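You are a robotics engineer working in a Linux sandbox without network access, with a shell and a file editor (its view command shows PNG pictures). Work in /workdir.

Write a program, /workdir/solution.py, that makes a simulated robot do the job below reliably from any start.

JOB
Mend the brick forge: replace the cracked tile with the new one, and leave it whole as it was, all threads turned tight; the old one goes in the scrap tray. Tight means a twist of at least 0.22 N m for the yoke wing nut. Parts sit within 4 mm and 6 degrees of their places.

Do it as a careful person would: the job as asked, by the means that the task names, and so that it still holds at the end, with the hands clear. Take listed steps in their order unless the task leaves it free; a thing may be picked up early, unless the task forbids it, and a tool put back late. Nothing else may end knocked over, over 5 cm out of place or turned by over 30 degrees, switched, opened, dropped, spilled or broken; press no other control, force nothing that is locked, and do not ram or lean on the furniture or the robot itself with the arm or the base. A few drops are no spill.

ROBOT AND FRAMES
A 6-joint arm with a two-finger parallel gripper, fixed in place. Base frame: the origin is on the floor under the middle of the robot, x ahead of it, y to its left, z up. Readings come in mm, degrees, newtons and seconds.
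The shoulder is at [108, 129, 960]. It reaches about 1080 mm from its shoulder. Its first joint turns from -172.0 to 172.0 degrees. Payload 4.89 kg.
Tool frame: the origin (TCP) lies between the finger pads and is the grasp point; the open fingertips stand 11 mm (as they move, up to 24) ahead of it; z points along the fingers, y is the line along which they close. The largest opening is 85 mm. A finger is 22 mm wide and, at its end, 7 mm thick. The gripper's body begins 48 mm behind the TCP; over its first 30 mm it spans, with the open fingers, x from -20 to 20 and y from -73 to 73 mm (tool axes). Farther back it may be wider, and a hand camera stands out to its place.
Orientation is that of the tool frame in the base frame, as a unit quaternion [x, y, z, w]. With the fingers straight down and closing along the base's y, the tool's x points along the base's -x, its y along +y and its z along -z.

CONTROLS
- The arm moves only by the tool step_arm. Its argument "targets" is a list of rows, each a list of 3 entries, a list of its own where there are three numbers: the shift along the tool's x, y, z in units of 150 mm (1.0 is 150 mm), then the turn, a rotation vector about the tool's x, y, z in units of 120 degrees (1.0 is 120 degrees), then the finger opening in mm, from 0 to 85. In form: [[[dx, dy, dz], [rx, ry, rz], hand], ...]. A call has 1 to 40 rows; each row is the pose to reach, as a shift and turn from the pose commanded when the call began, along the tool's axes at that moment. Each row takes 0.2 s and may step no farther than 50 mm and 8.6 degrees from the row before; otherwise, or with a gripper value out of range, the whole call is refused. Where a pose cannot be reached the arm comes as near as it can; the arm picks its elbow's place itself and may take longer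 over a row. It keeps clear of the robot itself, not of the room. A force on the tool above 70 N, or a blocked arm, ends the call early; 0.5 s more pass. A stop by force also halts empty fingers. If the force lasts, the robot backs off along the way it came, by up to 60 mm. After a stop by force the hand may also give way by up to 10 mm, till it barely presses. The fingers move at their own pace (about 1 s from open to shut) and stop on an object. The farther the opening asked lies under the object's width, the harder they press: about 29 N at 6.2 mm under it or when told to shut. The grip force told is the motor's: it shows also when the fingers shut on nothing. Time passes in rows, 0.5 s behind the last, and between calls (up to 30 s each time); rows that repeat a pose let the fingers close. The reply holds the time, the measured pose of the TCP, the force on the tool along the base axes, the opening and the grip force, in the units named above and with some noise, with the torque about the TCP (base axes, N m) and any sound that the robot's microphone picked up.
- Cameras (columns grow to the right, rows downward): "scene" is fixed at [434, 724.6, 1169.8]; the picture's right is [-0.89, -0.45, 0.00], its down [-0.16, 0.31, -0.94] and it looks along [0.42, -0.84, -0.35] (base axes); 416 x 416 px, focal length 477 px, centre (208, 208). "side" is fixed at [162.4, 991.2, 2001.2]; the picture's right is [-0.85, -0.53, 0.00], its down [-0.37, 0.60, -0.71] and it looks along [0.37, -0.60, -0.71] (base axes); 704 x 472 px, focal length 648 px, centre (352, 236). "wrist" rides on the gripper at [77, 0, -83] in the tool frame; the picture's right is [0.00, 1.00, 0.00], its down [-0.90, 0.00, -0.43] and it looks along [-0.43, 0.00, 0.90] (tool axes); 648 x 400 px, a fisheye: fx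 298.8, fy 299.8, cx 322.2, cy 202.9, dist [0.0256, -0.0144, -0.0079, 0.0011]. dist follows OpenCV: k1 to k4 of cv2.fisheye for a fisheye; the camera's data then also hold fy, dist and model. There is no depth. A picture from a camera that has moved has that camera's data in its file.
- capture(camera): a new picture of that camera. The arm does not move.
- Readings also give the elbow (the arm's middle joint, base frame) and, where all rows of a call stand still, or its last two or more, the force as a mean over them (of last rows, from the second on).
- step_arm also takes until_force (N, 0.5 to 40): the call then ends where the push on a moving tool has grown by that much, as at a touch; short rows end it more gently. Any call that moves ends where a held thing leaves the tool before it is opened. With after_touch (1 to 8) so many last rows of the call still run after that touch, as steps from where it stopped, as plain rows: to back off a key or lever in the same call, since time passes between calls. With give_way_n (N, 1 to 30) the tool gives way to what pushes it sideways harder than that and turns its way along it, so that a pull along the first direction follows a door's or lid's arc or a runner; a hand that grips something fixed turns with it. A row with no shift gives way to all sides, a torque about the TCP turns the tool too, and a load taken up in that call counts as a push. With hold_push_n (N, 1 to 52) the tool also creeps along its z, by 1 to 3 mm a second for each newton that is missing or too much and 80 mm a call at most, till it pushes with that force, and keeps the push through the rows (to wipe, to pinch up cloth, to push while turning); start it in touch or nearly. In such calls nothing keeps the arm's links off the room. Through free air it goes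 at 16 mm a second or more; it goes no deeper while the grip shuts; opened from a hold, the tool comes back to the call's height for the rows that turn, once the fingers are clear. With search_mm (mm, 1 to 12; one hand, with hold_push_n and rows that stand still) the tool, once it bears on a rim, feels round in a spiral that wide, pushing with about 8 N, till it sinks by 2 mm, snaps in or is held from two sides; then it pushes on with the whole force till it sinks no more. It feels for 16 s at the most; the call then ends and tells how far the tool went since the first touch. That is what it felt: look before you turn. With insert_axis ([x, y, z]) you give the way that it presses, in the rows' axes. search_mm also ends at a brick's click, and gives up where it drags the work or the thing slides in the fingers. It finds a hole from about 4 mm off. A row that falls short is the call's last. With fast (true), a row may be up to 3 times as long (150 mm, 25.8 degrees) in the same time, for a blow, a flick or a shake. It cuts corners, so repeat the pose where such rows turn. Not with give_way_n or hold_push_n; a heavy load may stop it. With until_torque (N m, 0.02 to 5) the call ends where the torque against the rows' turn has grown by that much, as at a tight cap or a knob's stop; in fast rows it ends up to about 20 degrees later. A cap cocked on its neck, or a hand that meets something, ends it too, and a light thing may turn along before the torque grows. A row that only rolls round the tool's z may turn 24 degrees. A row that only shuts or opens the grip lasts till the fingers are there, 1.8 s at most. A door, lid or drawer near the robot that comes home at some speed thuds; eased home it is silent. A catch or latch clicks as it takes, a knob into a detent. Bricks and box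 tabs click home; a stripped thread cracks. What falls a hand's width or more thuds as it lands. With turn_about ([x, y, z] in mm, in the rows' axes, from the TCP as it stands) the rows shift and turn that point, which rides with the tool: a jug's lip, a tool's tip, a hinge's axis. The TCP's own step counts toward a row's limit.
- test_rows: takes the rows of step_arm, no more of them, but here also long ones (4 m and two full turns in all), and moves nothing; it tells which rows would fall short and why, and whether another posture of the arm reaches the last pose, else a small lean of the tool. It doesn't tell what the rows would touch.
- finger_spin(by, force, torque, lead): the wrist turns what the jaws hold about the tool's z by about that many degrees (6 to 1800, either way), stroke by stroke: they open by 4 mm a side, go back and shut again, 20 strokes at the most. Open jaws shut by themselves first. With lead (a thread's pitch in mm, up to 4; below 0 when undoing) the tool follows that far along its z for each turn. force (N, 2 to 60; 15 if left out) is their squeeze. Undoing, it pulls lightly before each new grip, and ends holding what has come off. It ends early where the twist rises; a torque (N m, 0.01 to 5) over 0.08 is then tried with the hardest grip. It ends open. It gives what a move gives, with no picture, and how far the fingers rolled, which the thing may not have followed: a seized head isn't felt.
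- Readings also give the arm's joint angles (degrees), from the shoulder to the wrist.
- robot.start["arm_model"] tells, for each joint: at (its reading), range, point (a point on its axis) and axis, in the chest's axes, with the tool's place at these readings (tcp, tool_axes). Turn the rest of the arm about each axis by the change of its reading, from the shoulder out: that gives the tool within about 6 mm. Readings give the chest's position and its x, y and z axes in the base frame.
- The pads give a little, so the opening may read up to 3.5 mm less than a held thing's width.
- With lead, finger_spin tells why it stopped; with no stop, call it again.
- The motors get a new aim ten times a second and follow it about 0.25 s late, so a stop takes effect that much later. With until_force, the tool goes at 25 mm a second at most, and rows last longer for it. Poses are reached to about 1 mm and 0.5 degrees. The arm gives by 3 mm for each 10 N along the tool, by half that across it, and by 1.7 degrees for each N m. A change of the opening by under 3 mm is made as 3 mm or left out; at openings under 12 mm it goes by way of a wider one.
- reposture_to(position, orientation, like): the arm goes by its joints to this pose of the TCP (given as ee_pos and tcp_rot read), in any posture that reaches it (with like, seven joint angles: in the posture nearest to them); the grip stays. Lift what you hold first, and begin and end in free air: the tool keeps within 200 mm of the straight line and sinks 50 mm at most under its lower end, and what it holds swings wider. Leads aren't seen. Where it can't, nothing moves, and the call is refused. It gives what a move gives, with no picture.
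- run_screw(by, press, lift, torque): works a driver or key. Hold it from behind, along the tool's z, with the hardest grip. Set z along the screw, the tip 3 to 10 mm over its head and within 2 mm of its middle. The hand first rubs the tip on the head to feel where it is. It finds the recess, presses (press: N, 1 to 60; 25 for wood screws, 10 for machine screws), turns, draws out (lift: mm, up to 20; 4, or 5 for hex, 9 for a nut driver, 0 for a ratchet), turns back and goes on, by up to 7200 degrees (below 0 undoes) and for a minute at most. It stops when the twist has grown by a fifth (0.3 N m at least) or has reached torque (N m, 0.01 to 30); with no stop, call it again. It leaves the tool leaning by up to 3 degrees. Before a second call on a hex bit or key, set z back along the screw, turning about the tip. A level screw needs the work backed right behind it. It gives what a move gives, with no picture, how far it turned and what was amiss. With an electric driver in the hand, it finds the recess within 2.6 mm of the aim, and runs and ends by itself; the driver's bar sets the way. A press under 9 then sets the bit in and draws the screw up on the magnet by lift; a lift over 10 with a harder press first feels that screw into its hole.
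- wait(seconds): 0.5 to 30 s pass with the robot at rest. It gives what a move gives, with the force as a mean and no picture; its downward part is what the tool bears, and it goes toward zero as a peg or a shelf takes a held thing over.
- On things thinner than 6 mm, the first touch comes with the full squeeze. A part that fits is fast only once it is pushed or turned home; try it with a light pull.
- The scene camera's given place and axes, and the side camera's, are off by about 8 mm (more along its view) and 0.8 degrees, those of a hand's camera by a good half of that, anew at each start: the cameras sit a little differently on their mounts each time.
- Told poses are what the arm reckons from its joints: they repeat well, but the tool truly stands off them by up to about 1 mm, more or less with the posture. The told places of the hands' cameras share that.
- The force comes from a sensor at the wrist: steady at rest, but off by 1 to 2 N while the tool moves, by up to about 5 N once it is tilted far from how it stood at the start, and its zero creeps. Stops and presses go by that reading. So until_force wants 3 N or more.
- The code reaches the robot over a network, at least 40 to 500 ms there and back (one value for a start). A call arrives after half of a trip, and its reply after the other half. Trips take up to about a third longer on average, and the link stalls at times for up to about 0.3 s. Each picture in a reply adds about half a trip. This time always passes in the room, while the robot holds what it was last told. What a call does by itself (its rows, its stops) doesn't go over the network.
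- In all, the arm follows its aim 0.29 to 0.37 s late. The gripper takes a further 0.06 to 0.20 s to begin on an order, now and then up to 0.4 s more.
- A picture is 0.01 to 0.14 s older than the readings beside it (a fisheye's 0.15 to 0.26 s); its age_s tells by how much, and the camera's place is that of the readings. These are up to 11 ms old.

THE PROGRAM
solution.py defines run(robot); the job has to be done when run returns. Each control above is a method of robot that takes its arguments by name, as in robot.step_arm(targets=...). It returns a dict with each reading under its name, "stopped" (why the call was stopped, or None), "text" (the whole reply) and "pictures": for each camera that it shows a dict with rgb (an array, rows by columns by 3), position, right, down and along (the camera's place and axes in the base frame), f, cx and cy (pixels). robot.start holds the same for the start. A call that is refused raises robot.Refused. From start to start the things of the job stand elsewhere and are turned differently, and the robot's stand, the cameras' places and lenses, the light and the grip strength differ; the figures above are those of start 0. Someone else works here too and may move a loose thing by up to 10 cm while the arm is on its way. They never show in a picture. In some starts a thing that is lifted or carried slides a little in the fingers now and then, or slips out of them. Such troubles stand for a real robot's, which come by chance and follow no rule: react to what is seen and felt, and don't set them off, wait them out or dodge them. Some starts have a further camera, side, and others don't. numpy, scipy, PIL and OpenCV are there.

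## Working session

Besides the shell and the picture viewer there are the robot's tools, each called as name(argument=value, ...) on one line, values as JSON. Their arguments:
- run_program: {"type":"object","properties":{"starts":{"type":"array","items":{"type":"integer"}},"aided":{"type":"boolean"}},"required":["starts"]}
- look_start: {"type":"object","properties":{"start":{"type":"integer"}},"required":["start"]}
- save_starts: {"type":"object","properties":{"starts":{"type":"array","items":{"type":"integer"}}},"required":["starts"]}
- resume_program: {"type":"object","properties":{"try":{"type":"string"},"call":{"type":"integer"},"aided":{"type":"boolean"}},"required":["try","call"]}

Start 0 reads:
time: 0.0
ee_pos: [559.1, -41.4, 1107.0]
tcp_rot: [0.0, 1.0, 0.0, 0.0]
contact_force: [0.0, 0.0, 0.0]
ft_torque: [0.0, 0.0, 0.0]
gripper_width: 85.1
grip_force: 0.1
joint angles: [-20.3, -1.1, 0.0, 96.3, 95.3, 90.0, -20.3]
elbow: [55.1, 8.9, 1385.1]
chest position: [-0.0, -0.1, 960.2]
chest axes: [[1.0, 0.0, 0.0], [0.0, 1.0, 0.0], [0.0, 0.0, 1.0]]
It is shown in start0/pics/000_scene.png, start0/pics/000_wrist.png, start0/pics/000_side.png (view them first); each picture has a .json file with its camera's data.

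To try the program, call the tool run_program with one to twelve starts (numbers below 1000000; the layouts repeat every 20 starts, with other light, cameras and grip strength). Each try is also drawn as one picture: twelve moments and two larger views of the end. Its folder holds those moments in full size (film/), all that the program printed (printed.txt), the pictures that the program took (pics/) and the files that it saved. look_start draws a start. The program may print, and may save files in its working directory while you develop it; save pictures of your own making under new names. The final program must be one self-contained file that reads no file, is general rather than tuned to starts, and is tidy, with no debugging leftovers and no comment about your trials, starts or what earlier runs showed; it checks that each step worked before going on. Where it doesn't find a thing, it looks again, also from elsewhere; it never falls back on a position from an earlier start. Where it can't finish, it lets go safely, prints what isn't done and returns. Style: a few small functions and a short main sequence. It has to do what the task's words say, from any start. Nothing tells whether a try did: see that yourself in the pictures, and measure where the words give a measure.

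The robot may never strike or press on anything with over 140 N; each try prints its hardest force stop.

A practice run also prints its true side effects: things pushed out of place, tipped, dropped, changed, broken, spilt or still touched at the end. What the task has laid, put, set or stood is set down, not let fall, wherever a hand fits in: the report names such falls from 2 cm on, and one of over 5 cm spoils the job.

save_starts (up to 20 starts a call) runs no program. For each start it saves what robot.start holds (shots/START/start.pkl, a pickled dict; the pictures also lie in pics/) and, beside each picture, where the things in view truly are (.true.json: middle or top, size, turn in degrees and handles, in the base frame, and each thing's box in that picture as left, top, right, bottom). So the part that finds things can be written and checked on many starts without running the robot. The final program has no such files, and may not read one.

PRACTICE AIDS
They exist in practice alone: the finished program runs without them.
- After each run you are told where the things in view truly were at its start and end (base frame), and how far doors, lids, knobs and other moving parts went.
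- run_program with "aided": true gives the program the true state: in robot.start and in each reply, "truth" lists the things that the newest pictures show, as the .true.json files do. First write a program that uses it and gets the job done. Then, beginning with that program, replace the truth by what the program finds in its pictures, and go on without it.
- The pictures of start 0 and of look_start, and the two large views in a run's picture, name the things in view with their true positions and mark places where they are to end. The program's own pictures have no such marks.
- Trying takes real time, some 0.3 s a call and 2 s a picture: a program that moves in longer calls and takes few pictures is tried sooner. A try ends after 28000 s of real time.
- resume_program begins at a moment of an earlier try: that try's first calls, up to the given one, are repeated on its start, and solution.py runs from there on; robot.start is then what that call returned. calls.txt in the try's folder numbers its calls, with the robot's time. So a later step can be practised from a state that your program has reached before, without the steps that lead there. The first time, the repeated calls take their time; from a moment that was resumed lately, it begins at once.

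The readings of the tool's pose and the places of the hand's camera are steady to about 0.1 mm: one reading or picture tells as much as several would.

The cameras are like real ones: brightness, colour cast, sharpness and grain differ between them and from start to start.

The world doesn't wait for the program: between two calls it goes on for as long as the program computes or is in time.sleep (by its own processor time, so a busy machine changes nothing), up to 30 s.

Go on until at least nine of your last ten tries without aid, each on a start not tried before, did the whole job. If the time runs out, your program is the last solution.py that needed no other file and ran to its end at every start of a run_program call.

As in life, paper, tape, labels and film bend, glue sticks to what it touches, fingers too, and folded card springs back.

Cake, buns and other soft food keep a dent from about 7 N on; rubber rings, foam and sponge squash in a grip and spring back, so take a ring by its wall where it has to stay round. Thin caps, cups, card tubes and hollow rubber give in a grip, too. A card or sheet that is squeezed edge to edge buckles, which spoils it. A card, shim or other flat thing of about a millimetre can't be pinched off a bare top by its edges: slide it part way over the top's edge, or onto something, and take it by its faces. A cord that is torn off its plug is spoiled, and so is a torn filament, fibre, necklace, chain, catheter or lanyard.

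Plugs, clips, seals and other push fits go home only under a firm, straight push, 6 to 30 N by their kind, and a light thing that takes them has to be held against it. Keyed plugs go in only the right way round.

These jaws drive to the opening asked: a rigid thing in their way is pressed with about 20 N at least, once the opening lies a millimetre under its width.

```bash
cd /workdir; ls -laR . | head -50; cat start0/pics/*.json; nproc; free -g; python3 -c "import cv2, scipy, numpy; print(cv2.__version__, scipy.__version__, numpy.__version__)"; python3 --version; pip list 2>/dev/null
```

```text
.:
total 16
drwxr-xr-x  4 agent agent 4096 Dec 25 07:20 .
drwxr-xr-x 22 root  root  4096 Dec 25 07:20 ..
drwxr-xr-x  2 agent agent 4096 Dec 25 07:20 pics
drwxr-xr-x  3 agent agent 4096 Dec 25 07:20 start0

./pics:
total 8
drwxr-xr-x 2 agent agent 4096 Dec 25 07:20 .
drwxr-xr-x 4 agent agent 4096 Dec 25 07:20 ..

./start0:
total 12
drwxr-xr-x 3 agent agent 4096 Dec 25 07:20 .
drwxr-xr-x 4 agent agent 4096 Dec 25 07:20 ..
drwxr-xr-x 2 agent agent 4096 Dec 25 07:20 pics

./start0/pics:
total 1100
drwxr-xr-x 2 agent agent   4096 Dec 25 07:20 .
drwxr-xr-x 3 agent agent   4096 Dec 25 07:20 ..
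-rw-r--r-- 1 agent agent    196 Jan  1  1970 000_scene.json
-rw-r--r-- 1 agent agent 247640 Jan  1  1970 000_scene.png
-rw-r--r-- 1 agent agent    197 Jan  1  1970 000_side.json
-rw-r--r-- 1 agent agent 501603 Jan  1  1970 000_side.png
-rw-r--r-- 1 agent agent    270 Jan  1  1970 000_wrist.json
-rw-r--r-- 1 agent agent 348886 Jan  1  1970 000_wrist.png
{"position": [434.0, 724.6, 1169.8], "right": [-0.8941, -0.4479, 0.0], "down": [-0.1575, 0.3145, -0.9361], "along": [0.4192, -0.837, -0.3518], "f": 476.8, "cx": 208.0, "cy": 208.0, "age_s": 0.063}{"position": [162.4, 991.2, 2001.2], "right": [-0.8499, -0.5269, 0.0], "down": [-0.3736, 0.6026, -0.7051], "along": [0.3716, -0.5993, -0.7091], "f": 648.4, "cx": 352.0, "cy": 236.0, "age_s": 0.069}{"position": [482.9, -41.2, 1190.7], "right": [-0.0019, 1.0, 0.0003], "down": [0.9027, 0.0016, 0.4304], "along": [0.4304, 0.0011, -0.9027], "f": 298.8, "cx": 322.2, "cy": 202.9, "fy": 299.8, "dist": [0.0256, -0.0144, -0.0079, 0.0011], "model": "fisheye", "age_s": 0.173}2
               total        used        free      shared  buff/cache   available
Mem:               3           0           3           0           0           3
Swap:              0           0           0
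4.12.0 1.16.1 2.3.5
Python 3.13.15
```

View /workdir/start0/pics/000_scene.png

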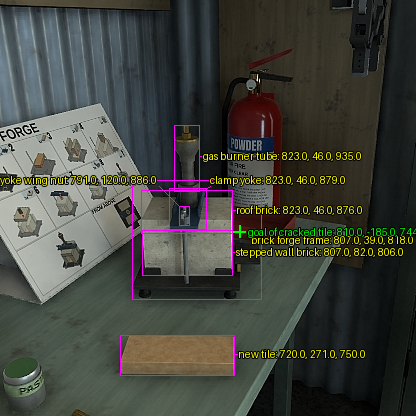

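View /workdir/start0/pics/000_wrist.png

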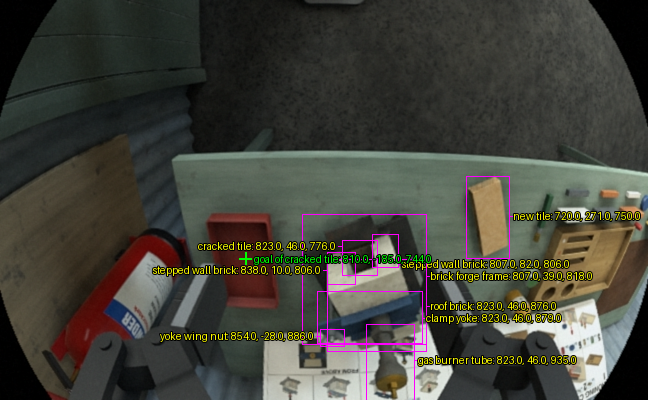

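View /workdir/start0/pics/000_side.png

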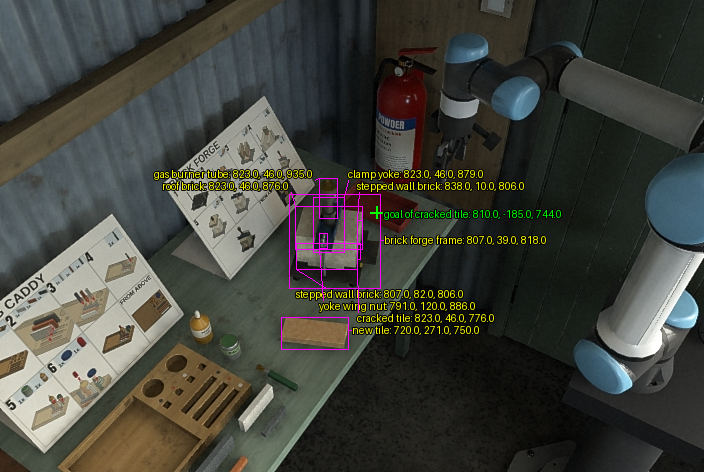

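save_starts(starts=[0,1,2,3,4,5,6,7,8,9,10,11,12,13,14,15,16,17,18,19])

```text
shots/0: start.pkl, pics/000_scene.true.json, pics/000_wrist.true.json, pics/000_side.true.json
shots/1: start.pkl, pics/000_scene.true.json, pics/000_wrist.true.json, pics/000_side.true.json
shots/2: start.pkl, pics/000_scene.true.json, pics/000_wrist.true.json, pics/000_side.true.json
shots/3: start.pkl, pics/000_scene.true.json, pics/000_wrist.true.json, pics/000_side.true.json
shots/4: start.pkl, pics/000_scene.true.json, pics/000_wrist.true.json, pics/000_side.true.json
shots/5: start.pkl, pics/000_scene.true.json, pics/000_wrist.true.json, pics/000_side.true.json
shots/6: start.pkl, pics/000_scene.true.json, pics/000_wrist.true.json, pics/000_side.true.json
shots/7: start.pkl, pics/000_scene.true.json, pics/000_wrist.true.json, pics/000_side.true.json
shots/8: start.pkl, pics/000_scene.true.json, pics/000_wrist.true.json, pics/000_side.true.json
shots/9: start.pkl, pics/000_scene.true.json, pics/000_wrist.true.json, pics/000_side.true.json
shots/10: start.pkl, pics/000_scene.true.json, pics/000_wrist.true.json, pics/000_side.true.json
shots/11: start.pkl, pics/000_scene.true.json, pics/000_wrist.true.json, pics/000_side.true.json
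shots/12: start.pkl, pics/000_scene.true.json, pics/000_wrist.true.json, pics/000_side.true.json
shots/13: start.pkl, pics/000_scene.true.json, pics/000_wrist.true.json, pics/000_side.true.json
shots/14: start.pkl, pics/000_scene.true.json, pics/000_wrist.true.json, pics/000_side.true.json
shots/15: start.pkl, pics/000_scene.true.json, pics/000_wrist.true.json, pics/000_side.true.json
shots/16: start.pkl, pics/000_scene.true.json, pics/000_wrist.true.json, pics/000_side.true.json
shots/17: start.pkl, pics/000_scene.true.json, pics/000_wrist.true.json, pics/000_side.true.json
shots/18: start.pkl, pics/000_scene.true.json, pics/000_wrist.true.json, pics/000_side.true.json
shots/19: start.pkl, pics/000_scene.true.json, pics/000_wrist.true.json, pics/000_side.true.json
```

```bash
cd /workdir; ls -R shots/0 shots/1; for f in shots/0/pics/*.true.json; do echo $f; cat $f; echo; done; python3 -c "
import pickle
d=pickle.load(open('shots/0/start.pkl','rb'))
for k,v in d.items():
    if k=='pictures':
        for c,p in v.items(): print(c,{a:(b if a!='rgb' else b.shape) for a,b in p.items()})
    else: print(k,':',v)
"
```

```text
shots/0:
pics
start.pkl

shots/0/pics:
000_scene.json
000_scene.png
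000_scene.true.json
000_side.json
000_side.png
000_side.true.json
000_wrist.json
000_wrist.png
000_wrist.true.json

shots/1:
pics
start.pkl

shots/1/pics:
000_scene.json
000_scene.png
000_scene.true.json
000_side.json
000_side.png
000_side.true.json
000_wrist.json
000_wrist.png
000_wrist.true.json
shots/0/pics/000_scene.true.json
{"time_s": 0.0, "things": [{"name": "brick forge frame", "centre": [807.0, 39.0, 818.0], "size": [190.0, 215.0, 156.0], "yaw": -67.0, "tilt": 0, "foot_top_z": [740.0, 896.0], "box": [132, 180, 261, 299]}, {"name": "new tile", "centre": [720.0, 271.0, 750.0], "size": [58.0, 150.0, 20.0], "yaw": -66.0, "tilt": 0, "foot_top_z": [740.0, 760.0], "box": [120, 335, 234, 375]}, {"name": "stepped wall brick", "centre": [838.0, 10.0, 806.0], "size": [32.0, 150.0, 80.0], "yaw": -67.0, "tilt": 0, "foot_top_z": [766.0, 846.0]}, {"name": "stepped wall brick", "centre": [807.0, 82.0, 806.0], "size": [32.0, 150.0, 80.0], "yaw": 113.0, "tilt": 0, "foot_top_z": [766.0, 846.0], "box": [142, 230, 232, 275]}, {"name": "roof brick", "centre": [823.0, 46.0, 876.0], "size": [110.0, 150.0, 60.0], "yaw": -67.0, "tilt": 0, "foot_top_z": [846.0, 906.0], "box": [141, 190, 232, 233]}, {"name": "clamp yoke", "centre": [823.0, 46.0, 879.0], "size": [190.0, 46.0, 18.0], "yaw": -67.0, "tilt": 0, "foot_top_z": [870.0, 888.0], "box": [169, 188, 206, 229]}, {"name": "gas burner tube", "centre": [823.0, 46.0, 935.0], "size": [42.0, 42.0, 162.0], "yaw": -67.0, "tilt": 0, "foot_top_z": [854.0, 1016.0], "box": [174, 125, 199, 191]}, {"name": "yoke wing nut", "centre": [791.0, 120.0, 886.0], "size": [40.0, 17.0, 22.0], "yaw": -67.0, "tilt": 0, "foot_top_z": [875.0, 897.0], "box": [179, 206, 189, 225]}, {"name": "yoke wing nut", "centre": [854.0, -28.0, 886.0], "size": [40.0, 17.0, 22.0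], "yaw": -67.0, "tilt": 0, "foot_top_z": [875.0, 897.0]}, {"name": "cracked tile", "centre": [823.0, 46.0, 776.0], "size": [58.0, 150.0, 20.0], "yaw": -67.0, "tilt": 0, "foot_top_z": [766.0, 786.0]}, {"name": "scrap tray", "top": [810.0, -185.0, 744.0], "size": [100.0, 190.0], "yaw": -90.0}]}
shots/0/pics/000_side.true.json
{"time_s": 0.0, "things": [{"name": "brick forge frame", "centre": [807.0, 39.0, 818.0], "size": [190.0, 215.0, 156.0], "yaw": -67.0, "tilt": 0, "foot_top_z": [740.0, 896.0], "box": [289, 194, 380, 288]}, {"name": "new tile", "centre": [720.0, 271.0, 750.0], "size": [58.0, 150.0, 20.0], "yaw": -66.0, "tilt": 0, "foot_top_z": [740.0, 760.0], "box": [281, 317, 348, 349]}, {"name": "stepped wall brick", "centre": [838.0, 10.0, 806.0], "size": [32.0, 150.0, 80.0], "yaw": -67.0, "tilt": 0, "foot_top_z": [766.0, 846.0], "box": [357, 220, 362, 244]}, {"name": "stepped wall brick", "centre": [807.0, 82.0, 806.0], "size": [32.0, 150.0, 80.0], "yaw": 113.0, "tilt": 0, "foot_top_z": [766.0, 846.0], "box": [296, 243, 357, 269]}, {"name": "roof brick", "centre": [823.0, 46.0, 876.0], "size": [110.0, 150.0, 60.0], "yaw": -67.0, "tilt": 0, "foot_top_z": [846.0, 906.0], "box": [295, 206, 362, 249]}, {"name": "clamp yoke", "centre": [823.0, 46.0, 879.0], "size": [190.0, 46.0, 18.0], "yaw": -67.0, "tilt": 0, "foot_top_z": [870.0, 888.0], "box": [313, 197, 344, 252]}, {"name": "gas burner tube", "centre": [823.0, 46.0, 935.0], "size": [42.0, 42.0, 162.0], "yaw": -67.0, "tilt": 0, "foot_top_z": [854.0, 1016.0], "box": [319, 178, 337, 218]}, {"name": "yoke wing nut", "centre": [791.0, 120.0, 886.0], "size": [40.0, 17.0, 22.0], "yaw": -67.0, "tilt": 0, "foot_top_z": [875.0, 897.0], "box": [319, 233, 327, 248]}, {"name": "yoke wing nut", "centre": [854.0, -28.0, 886.0], "size":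 [40.0, 17.0, 22.0], "yaw": -67.0, "tilt": 0, "foot_top_z": [875.0, 897.0]}, {"name": "cracked tile", "centre": [823.0, 46.0, 776.0], "size": [58.0, 150.0, 20.0], "yaw": -67.0, "tilt": 0, "foot_top_z": [766.0, 786.0], "box": [357, 243, 360, 259]}, {"name": "scrap tray", "top": [810.0, -185.0, 744.0], "size": [100.0, 190.0], "yaw": -90.0}]}
shots/0/pics/000_wrist.true.json
{"time_s": 0.0, "things": [{"name": "brick forge frame", "centre": [807.0, 39.0, 818.0], "size": [190.0, 215.0, 156.0], "yaw": -67.0, "tilt": 0, "foot_top_z": [740.0, 896.0], "box": [302, 214, 426, 344]}, {"name": "new tile", "centre": [720.0, 271.0, 750.0], "size": [58.0, 150.0, 20.0], "yaw": -66.0, "tilt": 0, "foot_top_z": [740.0, 760.0], "box": [466, 176, 509, 258]}, {"name": "stepped wall brick", "centre": [838.0, 10.0, 806.0], "size": [32.0, 150.0, 80.0], "yaw": -67.0, "tilt": 0, "foot_top_z": [766.0, 846.0], "box": [327, 252, 355, 284]}, {"name": "stepped wall brick", "centre": [807.0, 82.0, 806.0], "size": [32.0, 150.0, 80.0], "yaw": 113.0, "tilt": 0, "foot_top_z": [766.0, 846.0], "box": [372, 234, 398, 267]}, {"name": "roof brick", "centre": [823.0, 46.0, 876.0], "size": [110.0, 150.0, 60.0], "yaw": -67.0, "tilt": 0, "foot_top_z": [846.0, 906.0], "box": [327, 259, 426, 351]}, {"name": "clamp yoke", "centre": [823.0, 46.0, 879.0], "size": [190.0, 46.0, 18.0], "yaw": -67.0, "tilt": 0, "foot_top_z": [870.0, 888.0], "box": [317, 291, 422, 343]}, {"name": "gas burner tube", "centre": [823.0, 46.0, 935.0], "size": [42.0, 42.0, 162.0], "yaw": -67.0, "tilt": 0, "foot_top_z": [854.0, 1016.0], "box": [366, 324, 414, 402]}, {"name": "yoke wing nut", "centre": [791.0, 120.0, 886.0], "size": [40.0, 17.0, 22.0], "yaw": -67.0, "tilt": 0, "foot_top_z": [875.0, 897.0]}, {"name": "yoke wing nut", "centre": [854.0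, -28.0, 886.0], "size": [40.0, 17.0, 22.0], "yaw": -67.0, "tilt": 0, "foot_top_z": [875.0, 897.0], "box": [320, 329, 344, 346]}, {"name": "cracked tile", "centre": [823.0, 46.0, 776.0], "size": [58.0, 150.0, 20.0], "yaw": -67.0, "tilt": 0, "foot_top_z": [766.0, 786.0], "box": [342, 240, 377, 275]}, {"name": "scrap tray", "top": [810.0, -185.0, 744.0], "size": [100.0, 190.0], "yaw": -90.0}]}
stopped : None
text : time: 0.0
ee_pos: [559.1, -41.4, 1107.0]
tcp_rot: [0.0, 1.0, 0.0, 0.0]
contact_force: [0.0, 0.0, 0.0]
ft_torque: [0.0, 0.0, 0.0]
gripper_width: 85.1
grip_force: 0.1
joint angles: [-20.3, -1.1, 0.0, 96.3, 95.3, 90.0, -20.3]
elbow: [55.1, 8.9, 1385.1]
chest position: [-0.0, -0.1, 960.2]
chest axes: [[1.0, 0.0, 0.0], [0.0, 1.0, 0.0], [0.0, 0.0, 1.0]]
time : 0.0
ee_pos : [559.1, -41.4, 1107.0]
tcp_rot : [0.0, 1.0, 0.0, 0.0]
contact_force : [0.0, 0.0, 0.0]
ft_torque : [0.0, 0.0, 0.0]
gripper_width : 85.1
grip_force : 0.1
joint angles : [-20.3, -1.1, 0.0, 96.3, 95.3, 90.0, -20.3]
elbow : [55.1, 8.9, 1385.1]
chest position : [-0.0, -0.1, 960.2]
chest axes : [[1.0, 0.0, 0.0], [0.0, 1.0, 0.0], [0.0, 0.0, 1.0]]
scene {'position': array([ 434. ,  724.6, 1169.8]), 'right': array([-0.8941, -0.4479,  0.    ]), 'down': array([-0.1575,  0.3145, -0.9361]), 'along': array([ 0.4192, -0.837 , -0.3518]), 'f': 476.8, 'cx': 208.0, 'cy': 208.0, 'age_s': 0.063, 'rgb': (416, 416, 3)}
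wrist {'position': array([ 482.9,  -41.2, 1190.7]), 'right': array([-1.9e-03,  1.0e+00,  3.0e-04]), 'down': array([0.9027, 0.0016, 0.4304]), 'along': array([ 0.4304,  0.0011, -0.9027]), 'f': 298.8, 'cx': 322.2, 'cy': 202.9, 'fy': 299.8, 'dist': array([ 0.0256, -0.0144, -0.0079,  0.0011]), 'model': 'fisheye', 'age_s': 0.173, 'rgb': (400, 648, 3)}
side {'position': array([ 162.4,  991.2, 2001.2]), 'right': array([-0.8499, -0.5269,  0.    ]), 'down': array([-0.3736,  0.6026, -0.7051]), 'along': array([ 0.3716, -0.5993, -0.7091]), 'f': 648.4, 'cx': 352.0, 'cy': 236.0, 'age_s': 0.069, 'rgb': (472, 704, 3)}
arm_model : {'at': [-20.26, -1.06, 0.0, 96.32, 95.27, 89.99, -20.26], 'range': [[-170.0, 170.0], [-95.0, 112.0], [0.0, 0.0], [2.0, 164.0], [-66.0, 273.0], [-170.0, 170.0], [-175.0, 175.0]], 'point': [[60.0, 0.0, 0.0], [107.8, 129.5, 0.0], [107.8, 129.5, 0.0], [55.0, 9.3, 424.9], [421.2, -125.9, 389.0], [465.2, -6.8, 389.0], [559.0, -41.4, 289.0]], 'axis': [[0.0, 0.0, 1.0], [0.3464, 0.9381, 0.0], [0.0, 0.0, 0.0], [0.3464, 0.9381, 0.0], [-0.3464, -0.9381, 0.0], [-0.9381, 0.3464, -0.0002], [0.0002, 0.0001, -1.0]], 'slides': [False, False, False, False, False, False, False], 'tcp': [559.1, -41.4, 147.0], 'tool_axes': [[-1.0, 0.0001, -0.0002], [0.0001, 1.0, 0.0001], [0.0002, 0.0001, -1.0]]}
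```

```bash
cd /workdir; cat > lst.py <<'E'
import json,pickle,glob
for s in range(20):
    d=pickle.load(open(f'shots/{s}/start.pkl','rb'))
    print('==',s,d['ee_pos'],d['tcp_rot'],d['chest position'],list(d['pictures']),d['joint angles'], d['arm_model']['point'][0])
    T={}
    for f in glob.glob(f'shots/{s}/pics/*wrist.true.json'):
        for t in json.load(open(f))['things']:
            print('   ',t['name'],t.get('centre',t.get('top')),t['size'],t['yaw'],t.get('box'))
E
python3 lst.py
python3 -c "
from PIL import Image
for c in ['scene','side','wrist']:
    im=Image.open(f'shots/0/pics/000_{c}.png'); im.resize((im.width*2,im.height*2),Image.LANCZOS).save(f'/tmp/{c}.png')
"
```

```text
== 0 [559.1, -41.4, 1107.0] [0.0, 1.0, 0.0, 0.0] [-0.0, -0.1, 960.2] ['scene', 'wrist', 'side'] [-20.3, -1.1, 0.0, 96.3, 95.3, 90.0, -20.3] [60.0, 0.0, 0.0]
    brick forge frame [807.0, 39.0, 818.0] [190.0, 215.0, 156.0] -67.0 [302, 214, 426, 344]
    new tile [720.0, 271.0, 750.0] [58.0, 150.0, 20.0] -66.0 [466, 176, 509, 258]
    stepped wall brick [838.0, 10.0, 806.0] [32.0, 150.0, 80.0] -67.0 [327, 252, 355, 284]
    stepped wall brick [807.0, 82.0, 806.0] [32.0, 150.0, 80.0] 113.0 [372, 234, 398, 267]
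    roof brick [823.0, 46.0, 876.0] [110.0, 150.0, 60.0] -67.0 [327, 259, 426, 351]
    clamp yoke [823.0, 46.0, 879.0] [190.0, 46.0, 18.0] -67.0 [317, 291, 422, 343]
    gas burner tube [823.0, 46.0, 935.0] [42.0, 42.0, 162.0] -67.0 [366, 324, 414, 402]
    yoke wing nut [791.0, 120.0, 886.0] [40.0, 17.0, 22.0] -67.0 None
    yoke wing nut [854.0, -28.0, 886.0] [40.0, 17.0, 22.0] -67.0 [320, 329, 344, 346]
    cracked tile [823.0, 46.0, 776.0] [58.0, 150.0, 20.0] -67.0 [342, 240, 377, 275]
    scrap tray [810.0, -185.0, 744.0] [100.0, 190.0] -90.0 None
== 1 [558.9, -58.8, 1118.6] [-0.001, 1.0, 0.0, 0.001] [-0.0, 0.0, 960.2] ['scene', 'wrist', 'side'] [-22.2, -1.0, 0.0, 94.5, 93.6, 90.0, -22.3] [60.0, 0.0, 0.0]
    brick forge frame [858.0, 47.0, 818.0] [190.0, 215.0, 156.0] -90.0 [330, 237, 443, 343]
    new tile [893.0, 220.0, 750.0] [58.0, 150.0, 20.0] -67.0 [448, 251, 468, 272]
    stepped wall brick [875.0, 8.0, 806.0] [32.0, 150.0, 80.0] -90.0 [349, 259, 377, 320]
    stepped wall brick [876.0, 86.0, 806.0] [32.0, 150.0, 80.0] 90.0 [394, 259, 424, 286]
    roof brick [876.0, 47.0, 876.0] [110.0, 150.0, 60.0] -90.0 [350, 283, 426, 354]
    clamp yoke [876.0, 47.0, 879.0] [190.0, 46.0, 18.0] -90.0 [331, 315, 434, 346]
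    gas burner tube [875.0, 47.0, 935.0] [42.0, 42.0, 162.0] -90.0 [375, 335, 419, 403]
    yoke wing nut [876.0, 127.0, 886.0] [40.0, 17.0, 22.0] -90.0 [423, 322, 438, 338]
    yoke wing nut [875.0, -33.0, 886.0] [40.0, 17.0, 22.0] -90.0 [328, 328, 354, 342]
    cracked tile [876.0, 47.0, 776.0] [58.0, 150.0, 20.0] -90.0 [367, 260, 401, 287]
    scrap tray [860.0, -185.0, 744.0] [100.0, 190.0] -90.0 None
== 2 [348.0, -401.5, 1110.0] [0.0, 1.0, 0.0, 0.0] [0.2, 0.0, 959.9] ['scene', 'wrist', 'side'] [-70.1, -2.0, 0.0, 96.8, 94.7, 90.0, -70.1] [60.0, 0.0, 0.0]
    brick forge frame [729.0, -10.0, 818.0] [190.0, 215.0, 156.0] -122.0 [462, 263, 540, 335]
    new tile [779.0, 224.0, 750.0] [58.0, 150.0, 20.0] -6.0 [529, 289, 576, 323]
    stepped wall brick [724.0, -52.0, 806.0] [32.0, 150.0, 80.0] -122.0 [470, 282, 526, 336]
    stepped wall brick [765.0, 14.0, 806.0] [32.0, 150.0, 80.0] 58.0 [513, 293, 542, 326]
    back brick [795.0, -50.0, 815.0] [45.0, 28.0, 59.0] -122.0 None
    roof brick [744.0, -19.0, 876.0] [110.0, 150.0, 60.0] -122.0 [488, 303, 547, 352]
    clamp yoke [744.0, -19.0, 879.0] [190.0, 46.0, 18.0] -122.0 [482, 323, 528, 356]
    gas burner tube [744.0, -19.0, 935.0] [42.0, 42.0, 162.0] -122.0 None
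    yoke wing nut [786.0, 49.0, 886.0] [40.0, 17.0, 22.0] -122.0 None
    yoke wing nut [702.0, -87.0, 886.0] [40.0, 17.0, 22.0] -122.0 None
    cracked tile [744.0, -19.0, 776.0] [58.0, 150.0, 20.0] -122.0 [504, 287, 521, 305]
    scrap tray [810.0, -235.0, 744.0] [100.0, 190.0] -90.0 NoneTraceback (most recent call last):
  File "/workdir/lst.py", line 8, in <module>
    print('   ',t['name'],t.get('centre',t.get('top')),t['size'],t['yaw'],t.get('box'))
                                                       ~^^^^^^^^
KeyError: 'size'
```

View /tmp/scene.png

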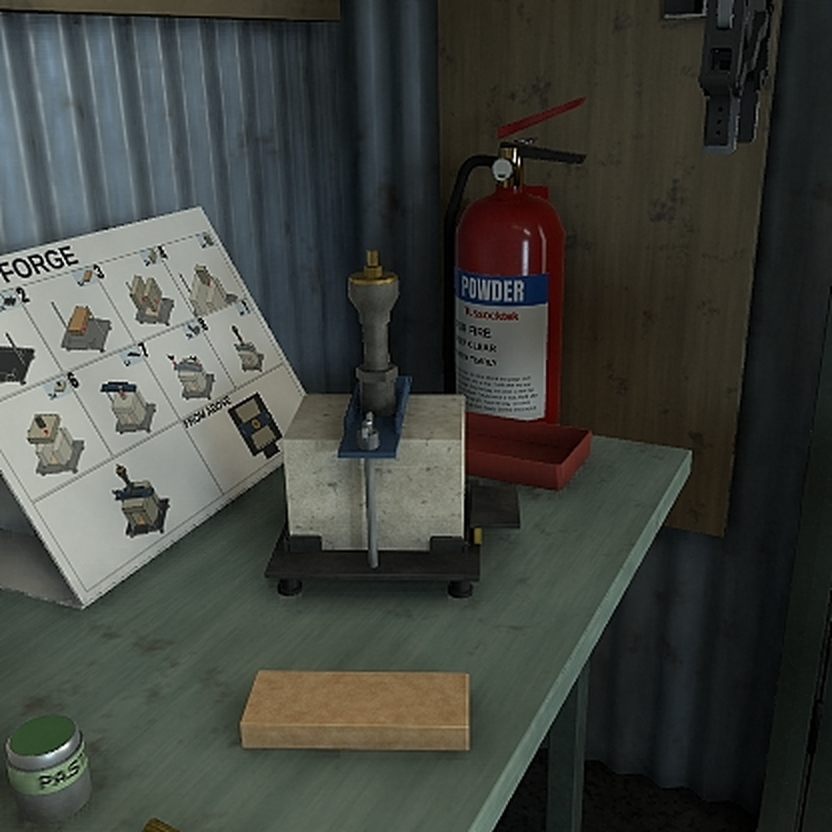

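View /tmp/wrist.png

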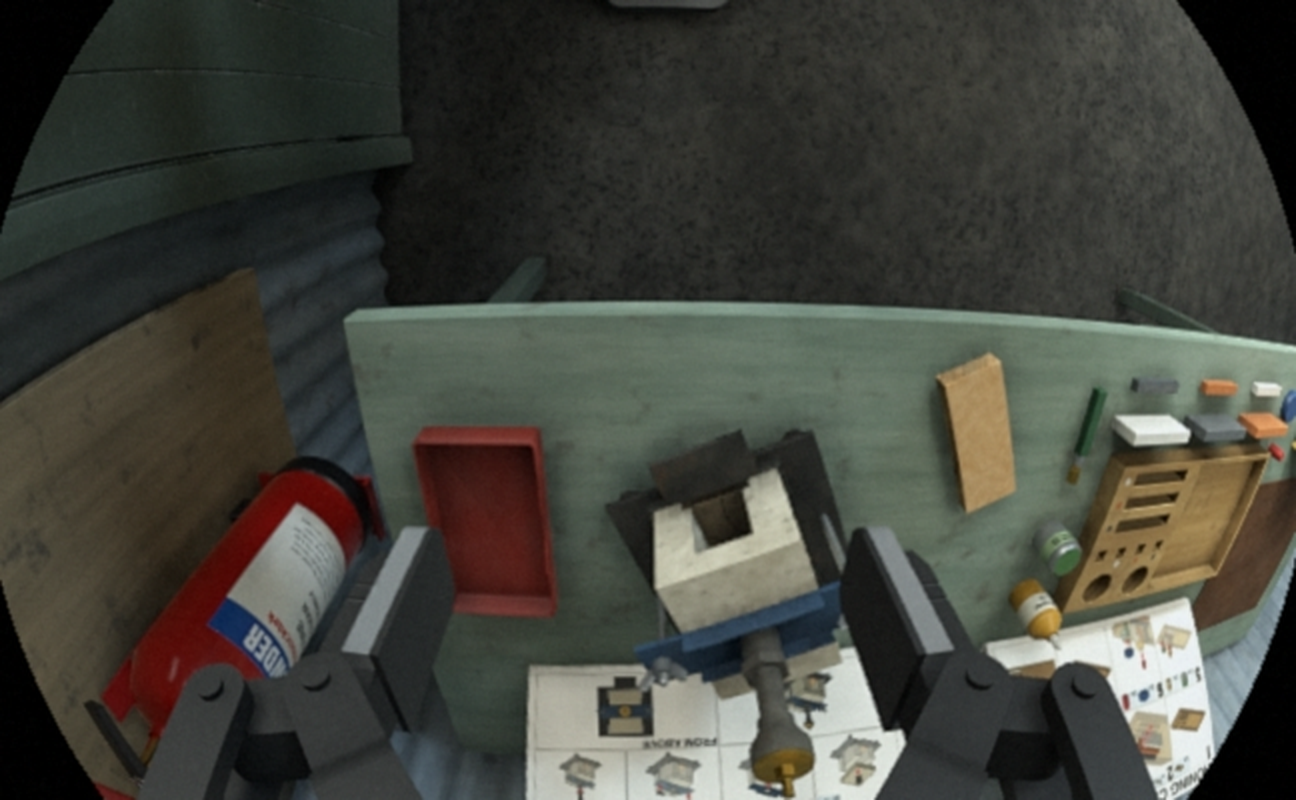

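```bash
cd /workdir; cat > lst.py <<'E'
import json,pickle,glob
for s in range(20):
    d=pickle.load(open(f'shots/{s}/start.pkl','rb'))
    print('==',s,d['ee_pos'],d['tcp_rot'],list(d['pictures']),d['joint angles'], d['arm_model']['point'][0], d['pictures']['scene']['position'])
    T={}
    for f in sorted(glob.glob(f'shots/{s}/pics/*.true.json')):
        for t in json.load(open(f))['things']:
            T[(t['name'],str(t.get('centre',t.get('top'))))]=t
    for t in T.values():
        if t['name'] in ('stepped wall brick','clamp yoke','gas burner tube','cracked tile','brick forge frame','yoke wing nut','back brick'): continue
        print('   ',t['name'],t.get('centre',t.get('top')),t.get('size'),t.get('yaw'), t if 'size' not in t else '')
E
python3 lst.py
python3 -c "
from PIL import Image
W=Image.new('RGB',(648*3,400*4))
for k in range(2):
  W=Image.new('RGB',(648*3,400*4))
  for i in range(12):
    s=k*12+i
    if s<20: W.paste(Image.open(f'shots/{s}/pics/000_wrist.png'),(648*(i%3),400*(i//3)))
  W.save(f'/tmp/w{k}.png')
W=Image.new('RGB',(416*5,416*4))
for s in range(20): W.paste(Image.open(f'shots/{s}/pics/000_scene.png').resize((416,416)),(416*(s%5),416*(s//5)))
W.save('/tmp/s.png')
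"
```

```text
== 0 [559.1, -41.4, 1107.0] [0.0, 1.0, 0.0, 0.0] ['scene', 'wrist', 'side'] [-20.3, -1.1, 0.0, 96.3, 95.3, 90.0, -20.3] [60.0, 0.0, 0.0] [ 434.   724.6 1169.8]
    new tile [720.0, 271.0, 750.0] [58.0, 150.0, 20.0] -66.0 
    roof brick [823.0, 46.0, 876.0] [110.0, 150.0, 60.0] -67.0 
    scrap tray [810.0, -185.0, 744.0] [100.0, 190.0] -90.0 
== 1 [558.9, -58.8, 1118.6] [-0.001, 1.0, 0.0, 0.001] ['scene', 'wrist', 'side'] [-22.2, -1.0, 0.0, 94.5, 93.6, 90.0, -22.3] [60.0, 0.0, 0.0] [-201.3 1159.  1308.7]
    new tile [893.0, 220.0, 750.0] [58.0, 150.0, 20.0] -67.0 
    roof brick [876.0, 47.0, 876.0] [110.0, 150.0, 60.0] -90.0 
    scrap tray [860.0, -185.0, 744.0] [100.0, 190.0] -90.0 
== 2 [348.0, -401.5, 1110.0] [0.0, 1.0, 0.0, 0.0] ['scene', 'wrist', 'side'] [-70.1, -2.0, 0.0, 96.8, 94.7, 90.0, -70.1] [60.0, 0.0, 0.0] [ -68.4  521.  1103.6]
    new tile [779.0, 224.0, 750.0] [58.0, 150.0, 20.0] -6.0 
    roof brick [744.0, -19.0, 876.0] [110.0, 150.0, 60.0] -122.0 
    scrap tray [810.0, -235.0, 744.0] [100.0, 190.0] -90.0 
    door [49.0, -596.0, 999.0] None None {'name': 'door', 'centre': [49.0, -596.0, 999.0], 'handles': [[-278.0, -526.0, 1020.0]], 'moves': 'turns', 'axis': [0.0, 0.0, -1.0], 'pivot': [442.0, -572.0, 1000.0], 'now': 0.0, 'shut_open': [0.0, 100.0], 'box': [48, -135, 299, 525]}
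== 3 [505.4, 52.7, 1139.5] [0.0, 1.0, 0.0, 0.0] ['scene', 'wrist', 'side'] [-10.7, -8.7, 0.0, 98.5, 89.9, 90.0, -10.7] [60.0, 0.0, 0.0] [ 341.9  922.3 1337.5]
    new tile [761.0, 174.0, 750.0] [58.0, 150.0, 20.0] -98.0 
    roof brick [810.0, -15.0, 876.0] [110.0, 150.0, 60.0] -76.0 
    scrap tray [810.0, -285.0, 744.0] [100.0, 190.0] -90.0 
== 4 [406.2, 331.0, 1093.4] [-0.001, 1.0, 0.0, 0.0] ['scene', 'wrist', 'side'] [27.5, -3.9, 0.0, 101.1, 97.1, 90.0, 27.4] [60.0, 0.0, 0.0] [-116.4 1445.4 1287.2]
    new tile [876.0, 285.0, 750.0] [58.0, 150.0, 20.0] -22.0 
    roof brick [815.0, 31.0, 876.0] [110.0, 150.0, 60.0] -90.0 
    scrap tray [760.0, -185.0, 744.0] [100.0, 190.0] -90.0 
    coarse slip stone [615.0, 505.0, 746.0] [13.0, 13.0, 75.0] 0.0 
    brass wire brush [674.0, 415.0, 746.0] [13.0, 13.0, 108.0] -180.0 
== 5 [478.2, -275.8, 1086.9] [0.0, 1.0, 0.0, 0.0] ['scene', 'wrist', 'side'] [-48.9, -0.7, 0.0, 98.9, 98.2, 90.0, -48.9] [60.0, 0.0, 0.0] [ 102.4 1103.7 1385.6]
    new tile [767.0, 402.0, 750.0] [58.0, 150.0, 20.0] 135.0 
    roof brick [786.0, 151.0, 876.0] [110.0, 150.0, 60.0] -69.0 
    scrap tray [710.0, -85.0, 744.0] [100.0, 190.0] -90.0 
    fire extinguisher [799.0, -375.0, 859.0] [198.0, 166.0, 507.0] 180.0 
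== 6 [541.4, -265.0, 1119.6] [0.001, 1.0, 0.0, 0.0] ['scene', 'wrist', 'side'] [-43.0, 5.6, 0.0, 87.5, 93.1, 90.0, -42.9] [60.0, 0.0, 0.0] [ 505.8  808.  1301.1]
    new tile [884.0, 330.0, 750.0] [58.0, 150.0, 20.0] 74.0 
    roof brick [793.0, 109.0, 876.0] [110.0, 150.0, 60.0] -87.0 
    scrap tray [810.0, -135.0, 744.0] [100.0, 190.0] -90.0 
== 7 [509.8, 366.5, 1058.2] [0.0, 1.0, 0.0, 0.0] ['scene', 'wrist', 'side'] [25.8, 10.9, 0.0, 90.4, 101.3, 90.0, 25.8] [60.0, 0.0, 0.0] [-103.   916.4 1221.4]
    new tile [697.0, 280.0, 750.0] [58.0, 150.0, 20.0] -56.0 
    roof brick [738.0, -2.0, 876.0] [110.0, 150.0, 60.0] -101.0 
    scrap tray [660.0, -185.0, 744.0] [100.0, 190.0] -90.0 
    brass wire brush [574.0, 415.0, 746.0] [13.0, 13.0, 108.0] -180.0 
    fine bench stone [560.0, 505.0, 761.0] [100.0, 14.0, 42.0] -90.0 
    coarse slip stone [515.0, 505.0, 746.0] [13.0, 13.0, 75.0] 0.0 
    polishing paste pot [705.0, 415.0, 764.0] [44.0, 44.0, 48.0] -90.0 
    honing oil bottle [790.0, 415.0, 790.0] [44.0, 44.0, 100.0] -90.0 
== 8 [594.2, -5.1, 1132.9] [0.0, 1.0, 0.0, 0.001] ['scene', 'wrist', 'side'] [-15.0, 3.4, 0.0, 88.0, 91.5, 90.0, -15.0] [60.0, 0.0, 0.0] [ -21.2  783.2 1351.9]
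    new tile [772.0, 208.0, 750.0] [58.0, 150.0, 20.0] -25.0 
    roof brick [790.0, -42.0, 876.0] [110.0, 150.0, 60.0] -96.0 
    scrap tray [760.0, -235.0, 744.0] [100.0, 190.0] -90.0 
== 9 [564.3, 39.4, 1110.9] [0.001, 1.0, 0.0, 0.0] ['scene', 'wrist', 'side'] [-10.9, -0.4, 0.0, 95.1, 94.7, 90.0, -10.9] [60.0, 0.0, 0.0] [ 180.   697.1 1233.5]
    new tile [820.0, 392.0, 750.0] [58.0, 150.0, 20.0] -173.0 
    roof brick [817.0, 133.0, 876.0] [110.0, 150.0, 60.0] -90.0 
    scrap tray [760.0, -85.0, 744.0] [100.0, 190.0] -90.0 
    scrap tray [760.0, -85.0, 755.0] [110.0, 200.0, 30.0] -90.0 
== 10 [413.7, -200.8, 1054.7] [0.0, 1.0, -0.001, -0.001] ['scene', 'wrist', 'side'] [-48.7, -13.7, 0.0, 114.9, 101.2, 90.2, -48.7] [60.0, 0.0, 0.0] [ 220.3  525.3 1179.3]
    new tile [761.0, 141.0, 750.0] [58.0, 150.0, 20.0] -99.0 
    roof brick [869.0, -66.0, 876.0] [110.0, 150.0, 60.0] -95.0 
    scrap tray [810.0, -285.0, 744.0] [100.0, 190.0] -90.0 
== 11 [553.9, -82.1, 1133.2] [-0.001, 1.0, -0.001, -0.001] ['scene', 'wrist', 'side'] [-24.9, -1.2, 0.0, 92.7, 91.4, 90.1, -25.0] [60.0, 0.0, 0.0] [  79.9  774.  1381.1]
    new tile [823.0, 228.0, 750.0] [58.0, 150.0, 20.0] 90.0 
    roof brick [854.0, -22.0, 876.0] [110.0, 150.0, 60.0] -106.0 
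    scrap tray [810.0, -235.0, 744.0] [100.0, 190.0] -90.0 
== 12 [420.6, 370.8, 1132.4] [0.0, 1.0, 0.0, 0.0] ['scene', 'wrist', 'side'] [30.7, 1.0, 0.0, 90.5, 91.6, 90.0, 30.7] [60.0, 0.0, 0.0] [ -87.3 1015.5 1150.6]
    new tile [844.0, 351.0, 750.0] [58.0, 150.0, 20.0] 66.0 
    roof brick [799.0, 148.0, 876.0] [110.0, 150.0, 60.0] -70.0 
    scrap tray [810.0, -135.0, 744.0] [100.0, 190.0] -90.0 
== 13 [603.4, 180.2, 1121.9] [0.0, 1.0, 0.0, 0.0] ['scene', 'wrist', 'side'] [4.8, 8.8, 0.0, 83.6, 92.4, 90.0, 4.8] [60.0, 0.0, 0.0] [ 327.4  657.6 1265.1]
    new tile [934.0, 261.0, 750.0] [58.0, 150.0, 20.0] 116.0 
    roof brick [844.0, 38.0, 876.0] [110.0, 150.0, 60.0] -86.0 
    scrap tray [860.0, -185.0, 744.0] [100.0, 190.0] -90.0 
== 14 [551.9, -153.6, 1103.1] [0.0, 1.0, 0.0, 0.0] ['scene', 'wrist', 'side'] [-32.4, 1.0, 0.0, 94.8, 95.8, 90.0, -32.5] [60.0, 0.0, 0.0] [ 117.   619.6 1235.5]
    new tile [654.0, 354.0, 750.0] [58.0, 150.0, 20.0] 73.0 
    roof brick [759.0, 79.0, 876.0] [110.0, 150.0, 60.0] -77.0 
    scrap tray [710.0, -135.0, 744.0] [100.0, 190.0] -90.0 
    scrap tray [710.0, -135.0, 755.0] [110.0, 200.0, 30.0] -90.0 
== 15 [566.4, -240.3, 1088.2] [0.0, 1.0, 0.0, 0.0] ['scene', 'wrist', 'side'] [-39.2, 7.5, 0.0, 90.0, 97.5, 90.0, -39.1] [60.0, 0.0, 0.0] [-351.3 1085.6 1459.9]
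    new tile [671.0, 290.0, 750.0] [58.0, 150.0, 20.0] 74.0 
    roof brick [760.0, 86.0, 876.0] [110.0, 150.0, 60.0] -90.0 
    scrap tray [760.0, -135.0, 744.0] [100.0, 190.0] -90.0 
    scrap tray [760.0, -135.0, 755.0] [110.0, 200.0, 30.0] -90.0 
    fire extinguisher [849.0, -425.0, 859.0] [198.0, 166.0, 507.0] 180.0 
== 16 [540.3, 149.4, 1073.8] [0.0, 1.0, 0.001, 0.0] ['scene', 'wrist', 'side'] [1.8, -0.2, 0.0, 100.4, 100.2, 89.9, 1.7] [60.0, 0.0, 0.0] [ 108.3 1434.9 1255.4]
    new tile [758.0, 279.0, 750.0] [58.0, 150.0, 20.0] -33.0 
    roof brick [813.0, 10.0, 876.0] [110.0, 150.0, 60.0] -97.0 
    scrap tray [810.0, -185.0, 744.0] [100.0, 190.0] -90.0 
== 17 [382.1, 210.8, 1122.5] [0.0, 1.0, 0.0, 0.001] ['scene', 'wrist', 'side'] [12.8, -18.0, 0.0, 108.0, 90.1, 90.0, 12.8] [60.0, 0.0, 0.0] [ 224.1  614.7 1269.6]
    new tile [606.0, 204.0, 750.0] [58.0, 150.0, 20.0] 74.0 
    roof brick [640.0, -8.0, 876.0] [110.0, 150.0, 60.0] -86.0 
    scrap tray [660.0, -235.0, 744.0] [100.0, 190.0] -90.0 
    brass wire brush [574.0, 365.0, 746.0] [13.0, 13.0, 108.0] -180.0 
== 18 [447.7, 237.9, 1090.7] [0.0, 1.0, 0.0, 0.0] ['scene', 'wrist', 'side'] [14.4, -7.4, 0.0, 104.5, 97.2, 90.0, 14.4] [60.0, 0.0, 0.0] [ 314.4 1068.1 1371.2]
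    new tile [855.0, 259.0, 750.0] [58.0, 150.0, 20.0] -57.0 
    roof brick [869.0, 42.0, 876.0] [110.0, 150.0, 60.0] -87.0 
    scrap tray [810.0, -185.0, 744.0] [100.0, 190.0] -90.0 
== 19 [531.5, 177.5, 1107.6] [0.0, 1.0, 0.0, 0.0] ['scene', 'wrist', 'side'] [5.2, -0.6, 0.0, 95.8, 95.2, 90.0, 5.2] [60.0, 0.0, 0.0] [ 597.9  741.7 1116.6]
    new tile [838.0, 198.0, 750.0] [58.0, 150.0, 20.0] 21.0 
    roof brick [879.0, -51.0, 876.0] [110.0, 150.0, 60.0] -61.0 
    scrap tray [860.0, -285.0, 744.0] [100.0, 190.0] -90.0 
```

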